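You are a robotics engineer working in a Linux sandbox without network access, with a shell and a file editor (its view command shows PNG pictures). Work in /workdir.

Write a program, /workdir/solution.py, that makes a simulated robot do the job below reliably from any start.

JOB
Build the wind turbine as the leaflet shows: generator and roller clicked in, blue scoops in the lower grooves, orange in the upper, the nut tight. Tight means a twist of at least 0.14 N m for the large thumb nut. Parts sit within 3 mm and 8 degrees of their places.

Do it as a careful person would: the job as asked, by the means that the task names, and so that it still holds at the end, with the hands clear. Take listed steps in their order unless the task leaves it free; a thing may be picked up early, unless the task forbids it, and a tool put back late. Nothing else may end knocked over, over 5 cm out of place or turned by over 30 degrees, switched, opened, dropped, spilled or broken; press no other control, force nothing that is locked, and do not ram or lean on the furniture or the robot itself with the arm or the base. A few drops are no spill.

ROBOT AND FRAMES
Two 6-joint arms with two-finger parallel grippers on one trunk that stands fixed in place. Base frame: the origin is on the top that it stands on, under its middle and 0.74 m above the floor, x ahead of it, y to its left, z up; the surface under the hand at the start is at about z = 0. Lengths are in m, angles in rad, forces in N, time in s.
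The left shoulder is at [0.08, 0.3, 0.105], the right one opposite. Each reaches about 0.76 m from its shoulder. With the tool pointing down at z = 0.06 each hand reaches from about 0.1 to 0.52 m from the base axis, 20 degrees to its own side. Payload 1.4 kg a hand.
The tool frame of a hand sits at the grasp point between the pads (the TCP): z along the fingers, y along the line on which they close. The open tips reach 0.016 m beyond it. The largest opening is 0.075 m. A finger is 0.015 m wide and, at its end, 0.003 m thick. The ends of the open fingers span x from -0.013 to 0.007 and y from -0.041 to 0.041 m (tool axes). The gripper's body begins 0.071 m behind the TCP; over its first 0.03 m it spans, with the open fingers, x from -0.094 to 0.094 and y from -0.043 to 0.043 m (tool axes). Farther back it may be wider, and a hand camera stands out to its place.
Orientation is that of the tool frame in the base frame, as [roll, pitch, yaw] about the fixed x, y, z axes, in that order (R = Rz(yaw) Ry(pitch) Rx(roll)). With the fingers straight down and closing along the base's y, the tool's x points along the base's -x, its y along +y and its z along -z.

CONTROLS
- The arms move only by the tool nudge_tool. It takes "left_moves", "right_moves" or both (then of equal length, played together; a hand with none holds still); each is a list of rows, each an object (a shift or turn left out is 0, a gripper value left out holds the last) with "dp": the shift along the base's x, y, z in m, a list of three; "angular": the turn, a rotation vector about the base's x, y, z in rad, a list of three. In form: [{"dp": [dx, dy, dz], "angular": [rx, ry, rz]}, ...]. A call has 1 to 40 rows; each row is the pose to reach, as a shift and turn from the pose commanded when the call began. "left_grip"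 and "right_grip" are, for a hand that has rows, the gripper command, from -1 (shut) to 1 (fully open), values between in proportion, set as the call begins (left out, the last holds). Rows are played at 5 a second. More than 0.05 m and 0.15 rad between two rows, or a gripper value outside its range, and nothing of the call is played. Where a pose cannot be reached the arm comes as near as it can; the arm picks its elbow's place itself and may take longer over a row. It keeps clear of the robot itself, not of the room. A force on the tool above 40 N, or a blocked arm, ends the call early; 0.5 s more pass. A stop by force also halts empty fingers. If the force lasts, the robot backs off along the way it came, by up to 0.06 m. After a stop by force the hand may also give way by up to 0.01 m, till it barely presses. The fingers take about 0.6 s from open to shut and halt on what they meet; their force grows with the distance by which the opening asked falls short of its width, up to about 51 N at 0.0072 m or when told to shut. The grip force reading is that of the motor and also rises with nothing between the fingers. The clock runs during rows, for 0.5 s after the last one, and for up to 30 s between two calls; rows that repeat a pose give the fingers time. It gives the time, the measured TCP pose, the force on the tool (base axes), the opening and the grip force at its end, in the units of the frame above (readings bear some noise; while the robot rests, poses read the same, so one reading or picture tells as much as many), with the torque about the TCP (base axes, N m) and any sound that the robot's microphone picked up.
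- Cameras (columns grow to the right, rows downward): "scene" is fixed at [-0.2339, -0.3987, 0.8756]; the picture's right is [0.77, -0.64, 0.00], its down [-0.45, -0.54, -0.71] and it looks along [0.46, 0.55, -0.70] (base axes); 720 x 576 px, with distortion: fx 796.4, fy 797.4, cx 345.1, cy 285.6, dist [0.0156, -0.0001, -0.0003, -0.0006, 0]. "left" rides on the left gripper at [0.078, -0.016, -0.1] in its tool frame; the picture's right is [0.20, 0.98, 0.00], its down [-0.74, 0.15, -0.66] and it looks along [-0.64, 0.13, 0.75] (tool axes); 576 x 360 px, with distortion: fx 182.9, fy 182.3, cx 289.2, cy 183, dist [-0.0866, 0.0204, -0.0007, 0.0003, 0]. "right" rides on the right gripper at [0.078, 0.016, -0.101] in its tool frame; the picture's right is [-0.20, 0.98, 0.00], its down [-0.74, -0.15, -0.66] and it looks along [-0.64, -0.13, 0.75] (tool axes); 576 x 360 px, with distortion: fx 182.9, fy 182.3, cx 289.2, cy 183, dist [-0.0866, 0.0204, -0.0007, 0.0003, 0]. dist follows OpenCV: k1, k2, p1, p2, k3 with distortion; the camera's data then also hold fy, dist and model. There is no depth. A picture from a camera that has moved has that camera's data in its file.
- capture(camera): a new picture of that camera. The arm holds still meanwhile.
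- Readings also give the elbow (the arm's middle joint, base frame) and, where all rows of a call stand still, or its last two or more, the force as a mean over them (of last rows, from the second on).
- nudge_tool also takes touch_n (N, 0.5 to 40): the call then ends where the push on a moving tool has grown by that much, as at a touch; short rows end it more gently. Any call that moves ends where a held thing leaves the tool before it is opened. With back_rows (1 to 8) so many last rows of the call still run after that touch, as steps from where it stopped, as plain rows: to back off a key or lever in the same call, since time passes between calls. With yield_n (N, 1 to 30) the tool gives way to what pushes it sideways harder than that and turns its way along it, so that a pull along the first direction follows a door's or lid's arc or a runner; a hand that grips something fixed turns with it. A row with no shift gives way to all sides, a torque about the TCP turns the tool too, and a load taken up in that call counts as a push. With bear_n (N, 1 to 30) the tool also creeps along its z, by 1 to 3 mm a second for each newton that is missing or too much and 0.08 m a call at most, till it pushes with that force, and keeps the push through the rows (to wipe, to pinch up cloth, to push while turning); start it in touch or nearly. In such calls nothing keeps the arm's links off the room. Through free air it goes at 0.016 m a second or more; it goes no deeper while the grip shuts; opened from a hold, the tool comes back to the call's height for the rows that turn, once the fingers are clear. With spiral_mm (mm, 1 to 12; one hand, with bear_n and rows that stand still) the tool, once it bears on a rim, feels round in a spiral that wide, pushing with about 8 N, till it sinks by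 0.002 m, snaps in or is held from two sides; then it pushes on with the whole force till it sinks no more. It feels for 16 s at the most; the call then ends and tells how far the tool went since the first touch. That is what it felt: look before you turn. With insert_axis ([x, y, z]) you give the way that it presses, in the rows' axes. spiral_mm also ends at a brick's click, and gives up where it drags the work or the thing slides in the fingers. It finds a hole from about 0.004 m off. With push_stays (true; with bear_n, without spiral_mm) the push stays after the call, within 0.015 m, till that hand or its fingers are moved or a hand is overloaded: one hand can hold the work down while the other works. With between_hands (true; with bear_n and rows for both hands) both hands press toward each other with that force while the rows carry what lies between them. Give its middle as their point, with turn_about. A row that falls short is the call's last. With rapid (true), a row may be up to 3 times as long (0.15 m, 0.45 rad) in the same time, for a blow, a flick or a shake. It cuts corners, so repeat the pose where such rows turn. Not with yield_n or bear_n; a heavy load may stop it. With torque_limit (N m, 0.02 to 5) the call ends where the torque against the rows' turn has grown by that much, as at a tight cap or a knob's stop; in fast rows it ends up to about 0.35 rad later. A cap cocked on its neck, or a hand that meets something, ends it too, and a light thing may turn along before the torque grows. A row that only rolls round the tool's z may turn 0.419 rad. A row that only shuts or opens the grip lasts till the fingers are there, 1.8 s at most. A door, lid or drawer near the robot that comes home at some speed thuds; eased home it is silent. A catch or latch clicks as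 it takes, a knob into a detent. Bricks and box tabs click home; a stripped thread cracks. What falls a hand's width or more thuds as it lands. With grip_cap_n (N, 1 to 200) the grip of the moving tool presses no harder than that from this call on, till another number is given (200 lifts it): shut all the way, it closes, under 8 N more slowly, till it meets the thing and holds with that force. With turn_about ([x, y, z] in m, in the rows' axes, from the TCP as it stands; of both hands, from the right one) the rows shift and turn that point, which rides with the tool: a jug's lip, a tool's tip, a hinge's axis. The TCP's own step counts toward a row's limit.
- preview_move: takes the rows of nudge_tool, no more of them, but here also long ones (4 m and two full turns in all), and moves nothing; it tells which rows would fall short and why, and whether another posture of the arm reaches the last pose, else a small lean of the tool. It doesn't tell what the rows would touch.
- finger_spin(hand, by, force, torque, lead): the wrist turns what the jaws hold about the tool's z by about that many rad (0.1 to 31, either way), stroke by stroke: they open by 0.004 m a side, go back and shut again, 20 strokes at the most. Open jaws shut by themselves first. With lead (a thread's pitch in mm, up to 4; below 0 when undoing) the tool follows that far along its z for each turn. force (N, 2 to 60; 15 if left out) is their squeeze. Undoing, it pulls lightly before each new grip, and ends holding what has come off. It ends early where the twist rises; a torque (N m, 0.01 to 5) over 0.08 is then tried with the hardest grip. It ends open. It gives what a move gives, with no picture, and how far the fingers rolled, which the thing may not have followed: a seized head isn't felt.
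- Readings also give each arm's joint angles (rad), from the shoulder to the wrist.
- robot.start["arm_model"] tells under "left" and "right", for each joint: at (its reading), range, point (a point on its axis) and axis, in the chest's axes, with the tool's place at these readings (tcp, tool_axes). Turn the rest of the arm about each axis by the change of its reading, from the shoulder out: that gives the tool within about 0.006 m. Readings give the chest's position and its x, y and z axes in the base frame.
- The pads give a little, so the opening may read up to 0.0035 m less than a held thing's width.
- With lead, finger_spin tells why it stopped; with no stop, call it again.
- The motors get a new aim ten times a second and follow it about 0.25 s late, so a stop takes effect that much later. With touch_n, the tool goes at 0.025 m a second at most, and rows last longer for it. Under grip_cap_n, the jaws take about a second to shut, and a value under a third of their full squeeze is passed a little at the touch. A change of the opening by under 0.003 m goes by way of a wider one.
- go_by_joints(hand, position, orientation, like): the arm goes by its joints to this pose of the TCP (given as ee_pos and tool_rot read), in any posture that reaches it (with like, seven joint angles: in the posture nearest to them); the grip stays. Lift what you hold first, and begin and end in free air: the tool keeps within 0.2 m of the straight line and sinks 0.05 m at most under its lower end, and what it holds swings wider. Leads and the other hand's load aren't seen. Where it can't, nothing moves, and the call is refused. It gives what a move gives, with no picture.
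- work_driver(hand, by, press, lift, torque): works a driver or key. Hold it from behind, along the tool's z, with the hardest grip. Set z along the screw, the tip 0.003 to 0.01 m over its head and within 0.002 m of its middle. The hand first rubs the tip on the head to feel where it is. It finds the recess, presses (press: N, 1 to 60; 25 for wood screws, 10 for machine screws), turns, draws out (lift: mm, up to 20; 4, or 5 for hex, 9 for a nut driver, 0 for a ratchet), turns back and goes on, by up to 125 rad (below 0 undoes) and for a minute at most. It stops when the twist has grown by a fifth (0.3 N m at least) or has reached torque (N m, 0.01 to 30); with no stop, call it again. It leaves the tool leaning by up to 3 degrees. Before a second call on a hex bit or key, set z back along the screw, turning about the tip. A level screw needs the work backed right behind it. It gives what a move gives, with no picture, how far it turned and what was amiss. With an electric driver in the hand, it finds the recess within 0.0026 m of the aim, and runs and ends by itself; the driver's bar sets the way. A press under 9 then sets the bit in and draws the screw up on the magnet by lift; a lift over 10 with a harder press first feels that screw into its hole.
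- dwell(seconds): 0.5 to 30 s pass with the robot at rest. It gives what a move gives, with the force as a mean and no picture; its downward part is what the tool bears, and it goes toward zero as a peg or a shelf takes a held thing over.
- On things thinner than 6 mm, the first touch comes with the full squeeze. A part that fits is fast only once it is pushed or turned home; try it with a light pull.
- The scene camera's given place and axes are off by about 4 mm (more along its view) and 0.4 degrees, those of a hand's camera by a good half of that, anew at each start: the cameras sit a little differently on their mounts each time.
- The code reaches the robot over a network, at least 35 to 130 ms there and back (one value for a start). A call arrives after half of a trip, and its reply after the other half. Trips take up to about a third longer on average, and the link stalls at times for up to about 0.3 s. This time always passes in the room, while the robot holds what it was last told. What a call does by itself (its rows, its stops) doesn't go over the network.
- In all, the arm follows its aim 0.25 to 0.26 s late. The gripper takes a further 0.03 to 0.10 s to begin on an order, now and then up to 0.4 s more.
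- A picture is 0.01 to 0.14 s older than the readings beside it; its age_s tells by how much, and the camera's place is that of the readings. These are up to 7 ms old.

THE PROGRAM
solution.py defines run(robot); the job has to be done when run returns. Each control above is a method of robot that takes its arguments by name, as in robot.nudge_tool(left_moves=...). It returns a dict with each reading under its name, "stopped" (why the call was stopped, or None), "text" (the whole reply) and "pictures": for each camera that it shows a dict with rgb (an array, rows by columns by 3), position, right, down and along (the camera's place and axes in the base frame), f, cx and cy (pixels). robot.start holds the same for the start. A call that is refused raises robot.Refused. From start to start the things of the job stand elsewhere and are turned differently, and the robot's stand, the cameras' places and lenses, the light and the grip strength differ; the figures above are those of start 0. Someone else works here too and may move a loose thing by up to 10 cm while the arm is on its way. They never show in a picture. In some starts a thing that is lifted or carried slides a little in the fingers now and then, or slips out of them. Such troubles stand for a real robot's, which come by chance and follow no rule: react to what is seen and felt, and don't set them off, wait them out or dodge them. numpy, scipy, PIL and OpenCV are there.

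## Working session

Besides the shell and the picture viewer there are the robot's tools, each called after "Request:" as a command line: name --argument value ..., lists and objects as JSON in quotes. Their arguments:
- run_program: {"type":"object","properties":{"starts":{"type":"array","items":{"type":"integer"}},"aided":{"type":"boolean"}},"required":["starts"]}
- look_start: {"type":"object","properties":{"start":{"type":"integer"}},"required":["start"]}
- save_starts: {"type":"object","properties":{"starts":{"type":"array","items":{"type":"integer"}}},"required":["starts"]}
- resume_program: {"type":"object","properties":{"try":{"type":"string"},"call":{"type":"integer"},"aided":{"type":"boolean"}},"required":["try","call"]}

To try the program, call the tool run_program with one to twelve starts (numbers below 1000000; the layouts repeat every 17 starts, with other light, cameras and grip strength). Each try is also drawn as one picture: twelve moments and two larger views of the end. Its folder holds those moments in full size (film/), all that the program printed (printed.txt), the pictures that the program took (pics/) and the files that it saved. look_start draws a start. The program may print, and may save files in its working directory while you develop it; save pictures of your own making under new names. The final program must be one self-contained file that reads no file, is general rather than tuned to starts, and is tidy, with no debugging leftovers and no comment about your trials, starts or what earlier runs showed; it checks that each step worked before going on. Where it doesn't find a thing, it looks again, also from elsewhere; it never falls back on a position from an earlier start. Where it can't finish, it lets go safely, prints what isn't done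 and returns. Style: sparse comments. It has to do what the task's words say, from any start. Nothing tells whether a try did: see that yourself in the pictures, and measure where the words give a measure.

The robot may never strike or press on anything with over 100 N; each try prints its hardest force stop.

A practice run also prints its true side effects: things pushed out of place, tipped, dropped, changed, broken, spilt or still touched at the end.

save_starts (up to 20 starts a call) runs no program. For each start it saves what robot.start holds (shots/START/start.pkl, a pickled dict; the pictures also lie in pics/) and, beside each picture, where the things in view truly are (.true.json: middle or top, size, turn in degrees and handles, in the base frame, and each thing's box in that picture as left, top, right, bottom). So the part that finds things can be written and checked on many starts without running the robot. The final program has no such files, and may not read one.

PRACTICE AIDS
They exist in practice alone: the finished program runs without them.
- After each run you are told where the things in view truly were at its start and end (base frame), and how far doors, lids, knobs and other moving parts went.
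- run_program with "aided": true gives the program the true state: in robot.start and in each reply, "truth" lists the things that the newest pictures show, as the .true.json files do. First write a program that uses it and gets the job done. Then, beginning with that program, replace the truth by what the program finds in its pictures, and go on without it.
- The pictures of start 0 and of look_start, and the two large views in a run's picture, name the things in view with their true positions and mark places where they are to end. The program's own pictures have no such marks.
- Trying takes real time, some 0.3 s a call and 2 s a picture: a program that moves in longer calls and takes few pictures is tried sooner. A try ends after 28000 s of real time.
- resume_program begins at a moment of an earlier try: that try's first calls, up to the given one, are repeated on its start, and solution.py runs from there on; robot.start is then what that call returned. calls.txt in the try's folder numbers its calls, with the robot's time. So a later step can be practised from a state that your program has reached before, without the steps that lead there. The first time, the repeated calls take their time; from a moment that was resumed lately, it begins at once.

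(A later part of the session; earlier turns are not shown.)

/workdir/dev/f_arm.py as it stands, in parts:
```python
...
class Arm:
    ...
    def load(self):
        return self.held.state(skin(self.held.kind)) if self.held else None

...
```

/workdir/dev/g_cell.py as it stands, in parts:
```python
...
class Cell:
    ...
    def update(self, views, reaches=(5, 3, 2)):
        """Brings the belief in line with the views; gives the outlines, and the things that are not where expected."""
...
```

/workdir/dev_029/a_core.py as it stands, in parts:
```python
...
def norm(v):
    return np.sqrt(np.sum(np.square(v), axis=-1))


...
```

```bash
cd /workdir && sed -n '/SAVED s0/,$p' runs/035_start1/v.txt | cut -c1-250 | head -40; python3 - <<'EOF'
import pickle
f=open('/workdir/runs/035_start1/log.pkl','rb')
while f.peek(1):
    n,name,k,r=pickle.load(f)
    if n>=40 and name!='capture':
        g=[t for t in r.get('truth') or [] if t['name']=='generator']
        print(n,name[:5],k.get('left_grip'),r['left_ee_pos'],r['left_contact_force'],r['left_finger_gap'],[ (t['centre'],t['foot_top_z'],t['tilt']) for t in g],[l for l in r['text'].split('\n') if 'heard' in l])
EOF
```

```text
SAVED s0 at call 16 t32.8
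plan generator 2.8 left [ 135. -113.] tilt 10 arc -168 spot None
  [20 t43.0] look (913, 993) 1.1s ODD orange(2 4.8 0 -1.4)
   sink 0.7 0.0 -0.3 0.9 2.1 1.9
closed [ 0.46 -0.15 -2.06] gap 26.8
  [36 t63.0] look (751, 877) 0.6s ODD orange(5 4.1 0 -0.3)
[36] generator lined off -0.2 1.5 12.2 | err 0.9 -0.6 -0.3 | foot 28 tilt 1 (0.3) | F -0.3 -0.9 1.6
   sink 0.1 2.3 1.8 1.3 2.1 0.8 3.7 0.8 2.5 2.5 3.3 7.5
[48] generator entered off 0.2 -0.9 0.8 | err 0.2 -0.8 -0.7 | foot 17 tilt 1 (0.3) | F 4.1 -2.8 7.5
[54] generator pressed off -2.3 0.8 -3.9 | err -2.2 0.9 -5.4 | foot 17 tilt 2 (0.4) | F 0.3 0.6 27.1
[62] generator pressed off -2 0.6 -3.9 | err -1.9 0.7 -5.4 | foot 17 tilt 0 (0.3) | F 0.3 0.4 27.3
[70] generator pressed off -0.4 -0.7 -4.9 | err -0.5 -0.6 -6.4 | foot 17 tilt 0 (0.5) | F -0.9 1.3 23.8
  [73 t109.0] stopped in row 9 (left hand): the force on the tool passed its limit at 40 N (the readings are from after the stop); the commanded pose is now the measured one
Trying again: the generator did not click.
  [74 t110.8] stopped in row 6 (left hand): the force on the tool passed its limit at 49 N (the readings are from after the stop); the commanded pose is now the measured one
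Trying again: the arm stopped short (stopped in row 6 (left hand): the force on the tool passed its limit at 49 N (the readings are from after the stop); the commanded pose is now the measured one).
  [75 t112.6] stopped in row 6 (left hand): the force on the tool passed its limit at 50 N (the readings are from after the stop); the commanded pose is now the measured one
Trying again: the arm stopped short (stopped in row 6 (left hand): the force on the tool passed its limit at 50 N (the readings are from after the stop); the commanded pose is now the measured one).
  [76 t114.4] stopped in row 6 (left hand): the force on the tool passed its limit at 52 N (the readings are from after the stop); the commanded pose is now the measured one
Trying again: the arm stopped short (stopped in row 6 (left hand): the force on the tool passed its limit at 52 N (the readings are from after the stop); the commanded pose is now the measured one).
  [77 t116.2] stopped in row 6 (left hand): the force on the tool passed its limit at 49 N (the readings are from after the stop); the commanded pose is now the measured one
Trying again: the arm stopped short (stopped in row 6 (left hand): the force on the tool passed its limit at 49 N (the readings are from after the stop); the commanded pose is now the measured one).
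  [78 t117.8] stopped in row 6 (left hand): the force on the tool passed its limit at 51 N (the readings are from after the stop); the commanded pose is now the measured one
STOPPED the arm stopped short (stopped in row 6 (left hand): the force on the tool passed its limit at 51 N (the readings are from after the stop); the commanded pose is now the measured one)
SAVED end at call 78 t117.8
  [79 t121.9] stopped in row 6 (left hand): the force on the tool passed its limit at 46 N (the readings are from after the stop); the commanded pose is now the measured one
The left arm stays where it is: the arm stopped short (stopped in row 6 (left hand): the force on the tool passed its limit at 46 N (the readings are from after the stop); the commanded pose is now the measured one).
real 122 clicks 0
40 go_by None [0.3444, 0.1399, 0.0457] [1.1, -0.1, 1.3] 0.0268 [([0.345, 0.141, 0.042], [0.024, 0.06], 1)] []
41 go_by None [0.3449, 0.1395, 0.0449] [-0.4, -0.7, 2.1] 0.0268 [([0.345, 0.141, 0.041], [0.023, 0.059], 1)] []
42 go_by None [0.3441, 0.1396, 0.0431] [1.1, -1.8, 0.8] 0.0268 [([0.345, 0.141, 0.039], [0.021, 0.057], 1)] []
43 go_by None [0.3446, 0.139, 0.0425] [0.4, -0.6, 3.7] 0.0268 [([0.345, 0.141, 0.039], [0.021, 0.057], 1)] []
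44 go_by None [0.3446, 0.1388, 0.0417] [-2.1, 1.4, 0.8] 0.0268 [([0.345, 0.14, 0.038], [0.02, 0.056], 1)] []
45 go_by None [0.3448, 0.1389, 0.0405] [0.7, -0.2, 2.5] 0.0268 [([0.345, 0.14, 0.037], [0.019, 0.055], 1)] []
46 go_by None [0.3445, 0.1385, 0.0393] [1.7, -1.5, 2.5] 0.0268 [([0.345, 0.14, 0.036], [0.018, 0.053], 1)] []
47 go_by None [0.3443, 0.1384, 0.0386] [-1.6, 1.2, 3.3] 0.0268 [([0.345, 0.14, 0.035], [0.017, 0.053], 1)] []
48 go_by None [0.3443, 0.1386, 0.0385] [4.1, -2.8, 7.5] 0.0268 [([0.345, 0.14, 0.035], [0.017, 0.053], 1)] []
49 nudge None [0.3442, 0.1388, 0.0381] [3.1, -1.5, 11.5] 0.0268 [([0.345, 0.14, 0.035], [0.017, 0.053], 1)] []
50 nudge None [0.3443, 0.1391, 0.0375] [2.2, -0.7, 15.7] 0.0268 [([0.345, 0.14, 0.035], [0.017, 0.053], 1)] []
51 nudge None [0.3437, 0.1386, 0.0372] [1.5, -0.4, 21.1] 0.0268 [([0.345, 0.14, 0.035], [0.017, 0.053], 1)] []
52 nudge None [0.3436, 0.1389, 0.0367] [0.7, -0.2, 23.7] 0.0268 [([0.345, 0.14, 0.035], [0.017, 0.053], 2)] []
53 nudge None [0.3427, 0.1395, 0.0356] [0.8, -0.2, 25.9] 0.0268 [([0.345, 0.14, 0.035], [0.017, 0.053], 2)] []
54 nudge None [0.3421, 0.1407, 0.0338] [0.3, 0.6, 27.1] 0.0268 [([0.345, 0.14, 0.035], [0.017, 0.053], 2)] []
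55 nudge -0.039999999999999813 [0.3474, 0.1396, 0.0383] [-2.5, 4.1, 5.3] 0.0355 [([0.345, 0.14, 0.035], [0.017, 0.052], 0)] []
56 nudge -1.0 [0.3445, 0.1384, 0.038] [-2.4, 1.7, 7.2] 0.0268 [([0.345, 0.14, 0.035], [0.017, 0.052], 0)] []
57 nudge None [0.3444, 0.1386, 0.0379] [3.7, -1.7, 11.8] 0.0268 [([0.345, 0.14, 0.035], [0.017, 0.052], 0)] []
58 nudge None [0.3441, 0.1387, 0.0377] [1.1, -1.3, 15.2] 0.0268 [([0.345, 0.14, 0.035], [0.017, 0.052], 0)] []
59 nudge None [0.344, 0.1389, 0.0375] [2.1, -1.0, 19.4] 0.0268 [([0.345, 0.14, 0.035], [0.017, 0.052], 0)] []
60 nudge None [0.344, 0.1388, 0.0369] [-0.1, 0.2, 23.3] 0.0268 [([0.345, 0.14, 0.035], [0.017, 0.052], 0)] []
61 nudge None [0.3431, 0.139, 0.0361] [0.6, 0.7, 25.0] 0.0268 [([0.345, 0.14, 0.035], [0.017, 0.052], 0)] []
62 nudge None [0.3422, 0.1402, 0.0338] [0.3, 0.4, 27.3] 0.0268 [([0.345, 0.14, 0.035], [0.017, 0.052], 0)] []
63 nudge -0.039999999999999813 [0.345, 0.1387, 0.0351] [-2.0, 1.8, -2.8] 0.0357 [([0.345, 0.14, 0.035], [0.017, 0.052], 0)] []
64 nudge -1.0 [0.3447, 0.1387, 0.0351] [-3.4, 1.0, 0.6] 0.0346 [([0.345, 0.14, 0.035], [0.017, 0.052], 0)] []
65 nudge None [0.3445, 0.1387, 0.0348] [1.2, -0.6, 1.8] 0.0346 [([0.345, 0.14, 0.035], [0.017, 0.052], 0)] []
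66 nudge None [0.3446, 0.1388, 0.0343] [-1.8, 2.3, 4.7] 0.0346 [([0.345, 0.14, 0.035], [0.017, 0.052], 0)] []
67 nudge None [0.3444, 0.1388, 0.034] [1.7, -1.3, 11.0] 0.0346 [([0.345, 0.14, 0.035], [0.017, 0.052], 0)] []
68 nudge None [0.344, 0.1385, 0.0338] [2.5, -0.6, 17.9] 0.0346 [([0.345, 0.14, 0.035], [0.017, 0.052], 0)] []
69 nudge None [0.3439, 0.1386, 0.0335] [2.4, -0.4, 20.5] 0.0346 [([0.345, 0.14, 0.035], [0.017, 0.052], 0)] []
70 nudge None [0.3435, 0.1386, 0.0328] [-0.9, 1.3, 23.8] 0.0346 [([0.345, 0.14, 0.035], [0.017, 0.052], 0)] []
71 nudge -0.039999999999999813 [0.3448, 0.1383, 0.0345] [-3.2, 2.6, -1.9] 0.0355 [([0.345, 0.14, 0.035], [0.017, 0.052], 0)] []
72 nudge -1.0 [0.3446, 0.1384, 0.0346] [-2.4, 0.7, 0.4] 0.0346 [([0.345, 0.14, 0.035], [0.017, 0.052], 0)] []
73 nudge None [0.3446, 0.1383, 0.0351] [1.1, -0.3, -3.0] 0.0346 [([0.345, 0.14, 0.035], [0.017, 0.052], 0)] []
74 nudge None [0.3447, 0.1385, 0.0352] [1.5, -0.6, -3.4] 0.0346 [([0.345, 0.14, 0.035], [0.017, 0.052], 0)] []
75 nudge None [0.3446, 0.1381, 0.0353] [1.9, -0.5, -3.9] 0.0346 [([0.345, 0.14, 0.035], [0.017, 0.052], 0)] []
76 nudge None [0.3446, 0.1381, 0.0354] [1.4, -0.6, -3.1] 0.0346 [([0.345, 0.14, 0.035], [0.017, 0.052], 0)] []
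77 nudge None [0.3447, 0.1384, 0.0355] [1.5, 0.7, -4.4] 0.0346 [([0.345, 0.14, 0.035], [0.017, 0.052], 0)] []
78 nudge None [0.3453, 0.1391, 0.0357] [7.5, -4.5, 0.8] 0.0348 [([0.345, 0.14, 0.035], [0.017, 0.052], 0)] []
79 nudge None [0.3456, 0.139, 0.0357] [7.6, -3.7, 0.1] 0.0348 [([0.345, 0.14, 0.035], [0.017, 0.052], 0)] []
```

```bash
cd /workdir && grep -h -B3 -A6 "^slid" runs/035_start6/v.txt | cut -c1-420; grep -h "out of reach" runs/035_start6/v.txt;  grep -B8 -A8 "slipped" runs/035_start5/v.txt | cut -c1-200; grep -h "^closed" runs/035_start[456]/v.txt | awk '{printf "%s | ", $0}' | sed 's/closed//g; s/  */ /g'
```

```text
plan blue 2.8 left [245. 260.] tilt 7 arc 18 spot None
   sink 2.3 2.1 1.2 2.2 1.6
closed [-0.41 -0.79 -0.3 ] gap 4.2
slid 8.7 13.6 [-0.01 -0.   -6.34  0.39 -0.23  0.36]
[291] blue lined off -0 -0.2 12.6 | err -0.2 0.4 -0.2 | foot 73 tilt 0 (0.5) | F 6.5 -4 2.1
   sink 2.8 2.8 2.6 0.3 2.4 2.1 2.9 2.7 2.2 2.3 2.0 3.1 1.5 2.8 5.8 8.9
[307] blue entered off -0.1 -0.1 -1.2 | err -0.4 -0.5 -1 | foot 60 tilt 0 (0.7) | F 5.3 -2.4 8.9
let go blue False [-0.36  0.56  0.1   0.03 -0.16 -1.35]
[311] done blue est -0.8 -29.8 60.2 lean -0.6 -0 | err -0 -0.1 -0.7 | z 61 113 yaw -92.0 tilt 0
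SAVED s7 at call 311 t423.8
  [23 t63.6] left hand out of reach, approached as far as the arm can: row 40 (row 40: the arm would meet the robot's body; short by 0.003 m and 0.035 rad)
[193] wheel lowered off -0.5 0.2 53.3 | err -0.5 0.3 -0.2 | foot 98 tilt 1 (0.3) | F 0.2 1 3.5
let go wheel False [ 0.02 -0.11 -0.26  0.15 -0.14 -0.  ]
[197] done wheel est -0.1 -0 44.7 lean -0.2 0.1 | err -0.1 0 0.2 | z 45 58 yaw -2.0 tilt 0
SAVED s4 at call 197 t245.3
plan plate 2.0 left [466.  76.] tilt 42 arc -75 spot None
   sink 2.6 1.1 2.4 3.2 3.1
closed [ 0.05 -0.43 -0.66] gap 16.4
  [210 t264.4] stopped in row 4 (left hand): the held thing left the tool; the commanded pose is now the measured one
Trying again: the plate slipped out of the fingers.
plan plate 2.0 left [481. 216.] tilt 42 arc -60 spot None
  [214] found plate [467.  75.] (5.8 2.6 0 -0.5)
   sink 3.8 3.4 2.8 3.0 0.8
closed [ 0.4  -0.44 -0.47] gap 16.1
[229] plate lined off -0.4 0 146.5 | err -0.3 -0 -0.5 | foot 204 tilt 1 (0.3) | F 2.9 -3.3 3.3
   sink 4.5 4.4 3.3 4.4 4.5 5.3 4.2 3.7 3.6 4.6 3.7 4.1 4.9 4.1 4.1 2.7 4.9
[246] plate entered off 0.2 0.4 129.6 | err 0.3 0.3 0.6 | foot 187 tilt 1 (0.3) | F 3.8 -2.7 4.9
   sink 2.5 2.4 2.5 2.9 2.6 2.3 2.6 3.0
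 [-0.1 0.19 -0.32] gap 26.6 | [-0.18 -0.05 -1.01] gap 11.8 | [-0.59 -0.05 -1.38] gap 12.2 | [ 0.3 -0.17 -1. ] gap 21.1 | [ 1.42 -0.17 -0.69] gap 54.4 | [-0.72 0.76 -0.57] gap 16.3 | [ 2.72 -0.51 -1.9 ] gap 4.8 | [ 0.72 0.09 -0.59] gap 3.7 | [ 0.29 0.17 -1.3 ] gap 4.1 | [ 0.23 -0.11 -0.7 ] gap 3.7 | [ 0.24 -0.47 0.3 ] gap 3.7 | [ 0.43 0.16 -1.26] gap 16.3 | [ 1.82 -0.83 -0.78] gap 4.1 | [-0.06 0.29 -1.23] gap 4.1 | [-1.1 -0.08 -0.72] gap 4.4 | [-0.07 0.09 -0.45] gap 3.7 | [-0.38 0.39 -0.06] gap 17.8 | [ 0.17 -0.57 -1.22] gap 28.1 | [ 0.26 0.71 -0.86] gap 26.7 | [ 0.71 -0.16 -1.54] gap 12.7 | [-0.75 0.29 -0.38] gap 12.4 | [0.92 0.17 0.06] gap 20.8 | [ 0.43 -1.01 -0.54] gap 54.9 | [ 0.05 -0.43 -0.66] gap 16.4 | [ 0.4 -0.44 -0.47] gap 16.1 | [ 1.22 0.06 -0.65] gap 4.0 | [ 0.38 0.3 -0.23] gap 4.3 | [-1.14 0.18 -1.03] gap 4.0 | [ 0.29 0.04 -0.82] gap 4.7 | [ 0.1 -0. 0.11] gap 16.4 | [-2.35 -0.1 -2.94] gap 5.3 | [-0.44 0.68 -1.1 ] gap 4.0 | [ 0.36 0.32 -1.42] gap 4.0 | [ 0.78 -0.17 -1.24] gap 18.3 | [-1.83 0.5 -0.54] gap 28.8 | [-0.12 0.18 -0.06] gap 26.7 | [ 0.37 0.37 -0.29] gap 12.6 | [-0.38 -0.15 -1.08] gap 21.0 | [ 0.17 0.76 -1. ] gap 54.8 | [-0.23 -0.21 -0.33] gap 16.4 | [ 0.18 1.48 -0.77] gap 4.0 | [-0.41 -0.79 -0.3 ] gap 4.2 | [-0.13 0.14 -0.82] gap 4.2 | [-0.36 0.05 -0.97] gap 16.4 | [-0.5 0.35 -0.83] gap 4.0 | [ 0.6 -1.03 -0.66] gap 3.6 | [-0.59 -0.34 -1.54] gap 4.4 | [ 0.75 1.08 -1.39] gap 18.5 | [-0.12 0.47 -1.13] gap 29.0 | 
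```

```bash
cd /workdir && grep -hE "lined|entered|pressed|lowered|let go" runs/035_start4/v.txt | cut -c1-130 | sed 's/  */ /g'; grep -hE "nut|twist" runs/035_start4/v.txt | tail -18 | cut -c1-130
```

```text
[35] generator lined off 1.1 -1.7 12.6 | err -0.1 0.5 0.1 | foot 28 tilt 0 (0.6) | F -2.6 2.1 0.4
[50] generator entered off -0.4 -0.7 0.1 | err -0.5 -0.5 -0.4 | foot 16 tilt 0 (0.8) | F 3.3 -4.1 8.9
[50] generator pressed off -0.4 -0.7 0.1 | err -0.5 -0.5 -0.4 | foot 16 tilt 0 (0.8) | F 3.3 -4.1 8.9
let go generator False [ 0.06 -0.14 0.79 0.1 0.01 0. ]
[111] roller lined off -0.3 1 14.8 | err 0.4 -0.3 -0.9 | foot 58 tilt 0 (0.1) | F 0.4 0.1 1.3
[126] roller entered off 0.2 0.1 -0.7 | err -0.1 -0.1 -0.4 | foot 42 tilt 0 (0.3) | F 0.4 -1.1 2.1
[126] roller pressed off 0.2 0.1 -0.7 | err -0.1 -0.1 -0.4 | foot 42 tilt 0 (0.3) | F 0.4 -1.1 2.1
let go roller False [ 0.02 -0.01 0.42 -0. 0.01 0. ]
[149] bearing lined off -2 0.4 167.6 | err -1 0.5 0.6 | foot 204 tilt 1 (0.1) | F 1.5 -2 3.1
[161] bearing entered off -0.2 0 159.7 | err -0.3 0.1 -0.3 | foot 196 tilt 2 (0.7) | F -1.4 0.3 8.5
[164] bearing lined off -0.4 1.2 167 | err -0.4 0.2 -0 | foot 203 tilt 1 (0.3) | F -1.5 0.5 -3.4
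[178] bearing entered off -1.3 0.5 151 | err -1.2 0.4 0 | foot 188 tilt 1 (1.4) | F 4.2 -2 2.7
[179] bearing lowered off -1.1 0.1 62.5 | err -1.1 0.1 0.6 | foot 99 tilt 1 (0.0) | F 0 1.3 2.5
let go bearing False [ 0.09 -0.09 -0.15 0.07 -0.02 0. ]
[202] wheel lined off -0.8 0.1 158.5 | err 0.2 0.1 -0.1 | foot 203 tilt 1 (0.3) | F 1.9 -1.3 1.8
[218] wheel entered off -0.4 -0.1 143 | err -0.4 -0.1 0.4 | foot 187 tilt 1 (0.2) | F 3 -2.7 3.2
[219] wheel lowered off -0.8 -0.2 52.5 | err -0.8 -0.2 -0 | foot 97 tilt 1 (0.3) | F 1.4 0.6 2.7
let go wheel False [-0.14 0.08 0.04 -0.08 -0.04 0. ]
[242] plate lined off -0.1 0.8 145.9 | err -1.1 -0.3 -0.1 | foot 203 tilt 1 (0.2) | F 4.2 -3.1 3.6
[258] plate entered off 0.2 -0.3 130.3 | err 0.2 0.6 -0.7 | foot 188 tilt 1 (0.3) | F 3.2 -2.3 4.2
[266] plate lowered off -0.9 -0.7 0 | err -0.9 -0.6 0 | foot 58 tilt 0 (0.2) | F 1 0.6 2.5
let go plate False [ 0.14 -0.32 -0.92 0.45 -0.19 -0.5 ]
[290] blue lined off -0.3 0.1 11.9 | err -0.4 0.3 0.3 | foot 72 tilt 1 (0.7) | F 5.1 -5.8 1.4
[306] blue entered off 0.5 -0.3 0.1 | err -0.6 0.1 0.5 | foot 60 tilt 0 (1.1) | F 3.8 -2.9 7.5
let go blue False [ 0.13 -0.05 0.07 0.38 0.63 0. ]
[359] blue lined off -1 1.4 11.8 | err -2.1 1.2 0.7 | foot 71 tilt 0 (0.3) | F -4.4 0.9 -2.7
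[372] blue entered off 1.2 -1.1 6.7 | err -2.5 1.4 0.7 | foot 66 tilt 2 (2.3) | F -0.3 -1.3 9.4
[375] blue lined off -0.4 2.3 11.7 | err -2.6 1.6 1.5 | foot 70 tilt 1 (0.9) | F -3.2 3.9 -3.6
[386] blue entered off -1.1 1.2 1.4 | err -1.9 1.2 0.2 | foot 60 tilt 2 (1.5) | F -0.1 -0.2 7.3
let go blue False [ 0.37 0.16 1.36 0.18 0.15 -0.1 ]
[438] blue lined off -1 -0.3 12.7 | err -0.2 -0.3 1.1 | foot 72 tilt 0 (0.3) | F 6.8 -3.7 3
[453] blue entered off 0.2 0 0.5 | err -0.3 0.2 0.8 | foot 60 tilt 1 (0.9) | F 4.6 -2.5 9.2
let go blue False [ 0. -0.2 -0.36 1.12 -0.63 0. ]
[478] plate lined off -0.1 0.4 90.5 | err 0 -1.6 0.6 | foot 204 tilt 0 (0.3) | F 3.6 -1.9 4
[495] plate entered off -0.4 -1.2 74.1 | err -0.4 -2 0.1 | foot 187 tilt 1 (0.2) | F 4.9 -1.7 4.7
[503] plate lowered off 0.7 -1.3 -0.5 | err 0.6 -1.1 -0.5 | foot 113 tilt 1 (0.3) | F 3.8 -2.4 3.5
let go plate False [ 0.3 0.07 -0.74 0.15 -0.35 -0.43]
[527] orange lined off 1.1 0.9 11.5 | err 0.5 0.5 -0.4 | foot 128 tilt 1 (0.2) | F 0 1.9 1
[541] orange entered off 0.3 0 -0.5 | err 0.4 -0.4 -0.4 | foot 116 tilt 0 (0.3) | F 1 0.8 10.1
let go orange False [ 0.06 -0.07 0.99 -0.41 0.32 -0.85]
[565] orange lined off 1.2 1.2 12.4 | err 0.5 -0.3 -0.2 | foot 129 tilt 0 (0.1) | F 5.3 -3.2 4.1
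[583] orange entered off 0 -0.4 -1.1 | err 0.1 -0.7 -1.7 | foot 116 tilt 2 (1.0) | F 2.5 -0.7 10.9
let go orange False [-0.33 -0.09 0. 0.38 -0.53 -1.26]
[639] orange lined off -0.1 0.6 13 | err -1 0.7 0.2 | foot 128 tilt 1 (0.2) | F 0.2 -3.4 1.2
[655] orange entered off -0.1 -0.3 -0.3 | err -1.1 0 0.1 | foot 116 tilt 1 (0.5) | F 0.6 -3.3 9.6
let go orange False [ 0.32 0.03 0.78 0.27 0.52 -1.36]
[678] disc lined off -1.7 0.3 32.6 | err -0.7 -0.7 -0.4 | foot 201 tilt 1 (0.5) | F 1.5 -0.1 2.7
[692] disc entered off 0.7 0.2 17.8 | err 0.8 0.2 -0.2 | foot 186 tilt 2 (0.8) | F 4.7 -4 3.2
[700] disc lowered off 0.4 0 -0.3 | err 0.4 0.1 -0.2 | foot 169 tilt 1 (0.0) | F 3 -2.8 4.4
let go disc False [ 0.09 -0.04 -0.49 0.31 -0.27 -0. ]
[724] nut lined off -0.5 -0.1 21.5 | err 1.5 1 0.1 | foot 205 tilt 1 (0.2) | F 3.5 -3 2.9
[742] nut entered off 2.2 1.4 7.9 | err 2.1 1.5 -0.6 | foot 192 tilt 0 (1.4) | F 0.9 -3.4 9.9
let go nut False [ 0.07 -0.1 0.95 -0.26 -0.14 0. ]
  [223] found nut [373. 155.] (4.8 1.7 -0.5)
plan nut 3.2 left [372. 155.] tilt 40 arc -12 spot None
[724] nut lined off -0.5 -0.1 21.5 | err 1.5 1 0.1 | foot 205 tilt 1 (0.2) | F 3.5 -3 2.9
[742] nut entered off 2.2 1.4 7.9 | err 2.1 1.5 -0.6 | foot 192 tilt 0 (1.4) | F 0.9 -3.4 9.9
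[747] nut stroke off -0 -0 8.1 | err -0 0.1 0.6 | foot 192 tilt 0 (0.1) | F -1.6 4.7 -4.3
[768] nut stroke off -0 -0 6.4 | err -0 0.1 -0.1 | foot 190 tilt 0 (0.2) | F -2.3 5.7 -5
[789] nut stroke off -0.1 -0 4.8 | err -0 0.1 0.3 | foot 189 tilt 0 (0.3) | F -2.3 4.9 -4.9
[810] nut stroke off -0.1 -0.1 3.1 | err -0.1 0.1 0.7 | foot 187 tilt 0 (0.3) | F -2.6 5.5 -4.4
[831] nut stroke off -0.1 -0.1 1.5 | err -0.1 0 0 | foot 185 tilt 0 (0.3) | F -2.3 4.6 -4.5
[840] nut stroke off -0.1 -0.1 1 | err -0.1 0 0.5 | foot 185 tilt 0 (0.3) | F -1.7 5.6 -4.3
twist 0.26 0.1
twist 0.29 0.1
twist 0.33 0.1
twist 0.3 0.1
twist 0.3 0.1
twist 0.63 0.1
let go nut False [ 0.07 -0.1   0.95 -0.26 -0.14  0.  ]
[851] done nut est -0.1 0 184.9 lean 0.3 0.2 | err -0.1 0 0.5 | z 185 200 yaw 50.0 tilt 0
```

```bash
cd /workdir && grep -h -B2 "slipped" runs/029_start*/printed.txt runs/029_start*/v.txt 2>/dev/null | cut -c1-160; grep -h ODD runs/035_start[456]/v.txt | sed 's/.*ODD//' | grep -o '[a-z]*(' | sort | uniq -c;  grep -h ODD runs/035_start[456]/v.txt | cut -c1-150 | head -40
```

```text
      1 bearing(
     25 blue(
      3 disc(
     17 generator(
      3 nut(
      4 orange(
     31 plate(
     14 roller(
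      2 wheel(
  [10 t23.2] look (817, 892) 0.6s ODD blue(3.8 3.9 0 1)
  [77 t116.6] look (379, 421) 0.5s ODD roller(4 2 -0.5 tilt 1/0.3)
  [80 t123.8] look (1376, 1523) 0.8s ODD roller(2.8 1.1 -1.2 tilt 0/0.6)
  [137 t196.2] look (280, 361) 0.7s ODD generator(3.8 1.4 -0.2) blue(3.4 1.1 -0 -0.5)
  [189 t250.4] look (459, 557) 0.4s ODD blue(3.5 1 0 -0.2)
  [197 t259.5] look (520, 666) 0.9s ODD nut(4.7 1.4 -0.5)
  [200 t266.2] look (1283, 1372) 1.0s ODD blue(43.3 -36.7 0 32.9)
  [240 t313.7] look (1009, 1166) 0.8s ODD disc(4.7 2.3 0)
  [354 t453.0] look (534, 690) 1.2s ODD roller(4 1 -0.1)
  [425 t529.2] look (492, 686) 1.0s ODD generator(4 1.5 -0.2)
  [433 t537.7] look (506, 639) 0.6s ODD generator(4 1.5 -0.2) plate(3.6 1.7 -0.7 -0.1)
  [464 t579.9] look (304, 434) 0.6s ODD baseNone
  [473 t589.2] look (310, 412) 0.5s ODD baseNone
  [478 t598.5] look (344, 412) 0.5s ODD blue(4.5 1.6 -0.1 2.4 tilt 0/0.6)
  [551 t675.4] look (205, 222) 0.5s ODD plate(3.8 1.5 -0.8 0.3) blue(4.4 1.4 -0.1 2 tilt 0/0.7) plate(4 1.3 -0.6 0.4)
  [560 t684.5] look (241, 320) 0.7s ODD plate(4 1.3 -0.6 0.4)
  [565 t694.1] look (177, 197) 0.7s ODD plate(4.2 1.2 -0.7 -0.3)
  [606 t748.9] look (858, 1131) 1.7s ODD generator(3.9 1.4 -0.2) blue(4.4 1.4 -0 1.6 tilt 0/0.7) blue(4 1.8 -0.1 -0.1)
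  [619 t762.9] look (310, 408) 0.7s ODD generator(3.6 1.4 -0.2) plate(3.5 1.5 -0.7 0.3) blue(4.1 1.4 -0 1.7 tilt 0/0.7) blue(3.7 1.8 -0.1 -0.1) plate(
  [708 t876.4] look (451, 592) 1.5s ODD blue(4.1 2.1 -1 -1) plate(3.8 1.2 -0.7 0.7)
  [710 t879.7] look (111, 198) 0.7s ODD plate(3.5 1.5 -0.7 0.2) blue(3.7 1.8 -0.1 -0.3)
  [719 t889.1] look (106, 141) 1.1s ODD wheel(4 1.8 0.1) plate(3.5 1.5 -0.7 0.2) blue(3.7 1.8 -0.1 -0.3) plate(3.8 1.2 -0.7 0.7)
  [60 t85.9] look (154, 197) 0.3s ODD plate(5.4 2 0 -0.5)
  [67 t93.9] look (84, 94) 0.2s ODD roller(6.8 2.7 -0.6)
  [70 t99.2] look (1284, 1529) 0.8s ODD roller(5.8 0.8 -2.2)
  [80 t111.9] look (502, 739) 0.5s ODD bearing(6.7 2.3 0)
  [86 t120.2] look (428, 617) 0.4s ODD blue(6.2 2.5 0 -1.4)
  [94 t128.8] look (456, 623) 0.4s ODD orange(5.9 2 0 1.3) roller(5.5 2.4 0.3)
  [97 t134.0] look (1420, 1607) 1.1s ODD roller(5.2 2.5 -0 tilt 1/0.9)
  [99 t138.0] look (868, 1032) 0.7s ODD roller(5.8 2.9 0.1 tilt 1/0.4)
  [124 t164.1] look (877, 1075) 1.0s ODD orange(11.4 -0.6 -0 104.1)
  [126 t167.7] look (197, 292) 0.4s ODD baseNone nut(5.4 1.9 -0.5)
  [132 t174.8] look (277, 410) 0.6s ODD generator(5.7 1.9 0.1)
  [263 t322.4] look (1014, 1199) 1.6s ODD generator(5.9 2.1 0.1) roller(5.9 2.1 0.1) plate(5.4 2.6 -0.5 -0.4)
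  [265 t325.9] look (471, 661) 0.5s ODD generator(5.9 2.1 0.1) roller(6 2.1 0.1) plate(5.4 2.6 -0.5 -0.4)
  [273 t334.2] look (482, 641) 0.8s ODD generator(5.9 2.1 0.1) roller(5.9 2.1 0.1) plate(5.4 2.6 -0.5 -0.4)
  [305 t368.2] look (220, 309) 0.7s ODD plate(5.3 2.2 -0.8 4)
  [313 t376.7] look (261, 331) 1.0s ODD plate(5.3 2.2 -0.8 4)
  [342 t411.6] look (698, 876) 1.4s ODD generator(5.9 2.1 0.1)
  [367 t440.8] look (501, 614) 1.3s ODD generator(5.7 2.2 0.1)
```

```bash
cd /workdir && cat > tmp/moved.py <<'EOF'
"""Lists jumps of resting parts in the truth logs, with the distance of the nearest TCP."""
import pickle,sys,glob,numpy as np
for run in sorted(sum((glob.glob('/workdir/runs/'+a) for a in sys.argv[1:]),[])):
    try: f=open(run+'/log.pkl','rb')
    except: continue
    known=[];out=[];pos=None
    while f.peek(1):
        n,name,k,r=pickle.load(f)
        if name!='capture': pos=np.array([r['left_ee_pos'],r['right_ee_pos']])
        for t in r.get('truth') or []:
            if 'foot_top_z' not in t or pos is None: continue
            c=np.array(t['centre']);d=np.linalg.norm(pos-c,axis=1).min()
            same=[x for x in known if x['name']==t['name']]
            x=min(same,key=lambda x:np.linalg.norm(x['c']-c),default=None)
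            N=3 if 'scoop' in t['name'] else 2 if t['name'] in('rotor plate','axle keeper','wheel axle') else 1
            if x is None or np.linalg.norm(x['c']-c)>.02 and len(same)<N and d>.08: known.append(dict(name=t['name'],c=c,yaw=t['yaw'],n=n,d=d,foot=t['foot_top_z'][0]));continue
            if d<.08 and np.linalg.norm(x['c']-c)>.004: x=min(same,key=lambda x:x['d']) if min(x['d'] for x in same)<.06 else x
            dy=(t['yaw']-x['yaw']+180)%360-180
            if (np.linalg.norm(x['c']-c)>.003 or abs(dy)>5) and min(d,x['d'])>.06 and x['foot']<.01: out.append(f"{t['name']} {x['n']}-{n} {x['c'][:2]}->{np.linalg.norm(x['c']-c)*1e3:.0f}mm {dy:.0f}deg tilt{t['tilt']} d{min(d,x['d']):.2f}")
            x.update(c=c,yaw=t['yaw'],n=n,d=d,foot=t['foot_top_z'][0])
    print(run.split('/')[-1],*out[:6],sep='\n  ')
EOF
python3 tmp/moved.py '035*'; sed -n '/SAVED s1 /,/SAVED s2 /p' runs/035_start5/v.txt | cut -c1-160
```

```text
035_start1
035_start4
  solar battery 405-589 [ 0.421 -0.318]->48mm -180deg tilt7 d0.16
  solar battery 589-589 [ 0.469 -0.318]->48mm -180deg tilt7 d0.16
  solar battery 589-590 [ 0.421 -0.318]->48mm -180deg tilt7 d0.16
  solar battery 590-590 [ 0.469 -0.318]->48mm -180deg tilt7 d0.16
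  solar battery 590-591 [ 0.421 -0.318]->48mm -180deg tilt7 d0.16
  solar battery 591-591 [ 0.469 -0.318]->48mm -180deg tilt7 d0.16
035_start5
  solar battery 624-624 [ 0.471 -0.318]->48mm -180deg tilt7 d0.16
  solar battery 624-625 [ 0.519 -0.318]->48mm -180deg tilt7 d0.16
  solar battery 625-625 [ 0.471 -0.318]->48mm -180deg tilt7 d0.16
  solar battery 625-626 [ 0.519 -0.318]->48mm -180deg tilt7 d0.15
  solar battery 626-626 [ 0.471 -0.318]->48mm -180deg tilt7 d0.15
  solar battery 626-627 [ 0.519 -0.318]->48mm -180deg tilt7 d0.15
035_start6
  solar battery 402-402 [ 0.471 -0.218]->48mm -180deg tilt7 d0.28
  solar battery 402-403 [ 0.519 -0.218]->48mm -180deg tilt7 d0.28
  solar battery 403-403 [ 0.471 -0.218]->48mm -180deg tilt7 d0.28
  solar battery 403-404 [ 0.519 -0.218]->48mm -180deg tilt7 d0.28
  solar battery 404-404 [ 0.471 -0.218]->48mm -180deg tilt7 d0.28
  solar battery 404-405 [ 0.519 -0.218]->48mm -180deg tilt7 d0.28
SAVED s1 at call 54 t75.7
plan roller 7.5 left [505. -75.] tilt 35 arc 48 spot [238.  46.   0.]
  [60 t85.9] look (154, 197) 0.3s ODD plate(5.4 2 0 -0.5)
   sink -0.2 2.6 2.1 1.7
closed [ 0.71 -0.16 -1.54] gap 12.7
  [67 t93.9] look (84, 94) 0.2s ODD roller(6.8 2.7 -0.6)
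  [70 t99.2] look (1284, 1529) 0.8s ODD roller(5.8 0.8 -2.2)
  [70] found plate [466.  76.] (5.7 2.5 0 -0.1)
   sink 3.5 3.6 2.7 3.1 2.3 5.9
  [80 t111.9] look (502, 739) 0.5s ODD bearing(6.7 2.3 0)
plan roller 2.4 left [237.  47.] tilt 10 arc -132 spot None
  [84] found bearing [416. -58.] (6.6 2 0)
  [86 t120.2] look (428, 617) 0.4s ODD blue(6.2 2.5 0 -1.4)
   sink 2.0 2.6 2.8 2.2 2.4
closed [-0.75  0.29 -0.38] gap 12.4
  [94 t128.8] look (456, 623) 0.4s ODD orange(5.9 2 0 1.3) roller(5.5 2.4 0.3)
  [97 t134.0] look (1420, 1607) 1.1s ODD roller(5.2 2.5 -0 tilt 1/0.9)
  [97] found blue [305. -71.] (5.9 1.9 0 -2.4)
  [97] found orange [ 269. -191.] (11.3 0.9 -0 106.1)
held part is odd
  [99 t138.0] look (868, 1032) 0.7s ODD roller(5.8 2.9 0.1 tilt 1/0.4)
[99] roller lined off -0.9 1 15.6 | err 0.2 0.5 0.1 | foot 58 tilt 1 (0.4) | F -0.4 -0.7 1.8
  [114 t150.8] heard: snap
   sink -3.1 -0.2 2.1 1.4 3.1 2.7 2.4 2.5 2.3 2.8 2.9 3.6 2.8 2.5 3.6 8.3
[115] roller entered off -0.2 0.5 -0.3 | err -0.1 -0.1 0.2 | foot 42 tilt 1 (0.8) | F 3 -3.5 8.3
[115] roller pressed off -0.2 0.5 -0.3 | err -0.1 -0.1 0.2 | foot 42 tilt 1 (0.8) | F 3 -3.5 8.3
let go roller False [-0.04  0.06 -0.13 -0.01 -0.01 -0.  ]
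[120] done roller est 0.2 -35.6 42.4 lean 0.1 -0.3 | err 0.2 -0.6 0.4 | z 42 54 yaw -169.0 tilt 0
SAVED s2 at call 120 t156.4
```

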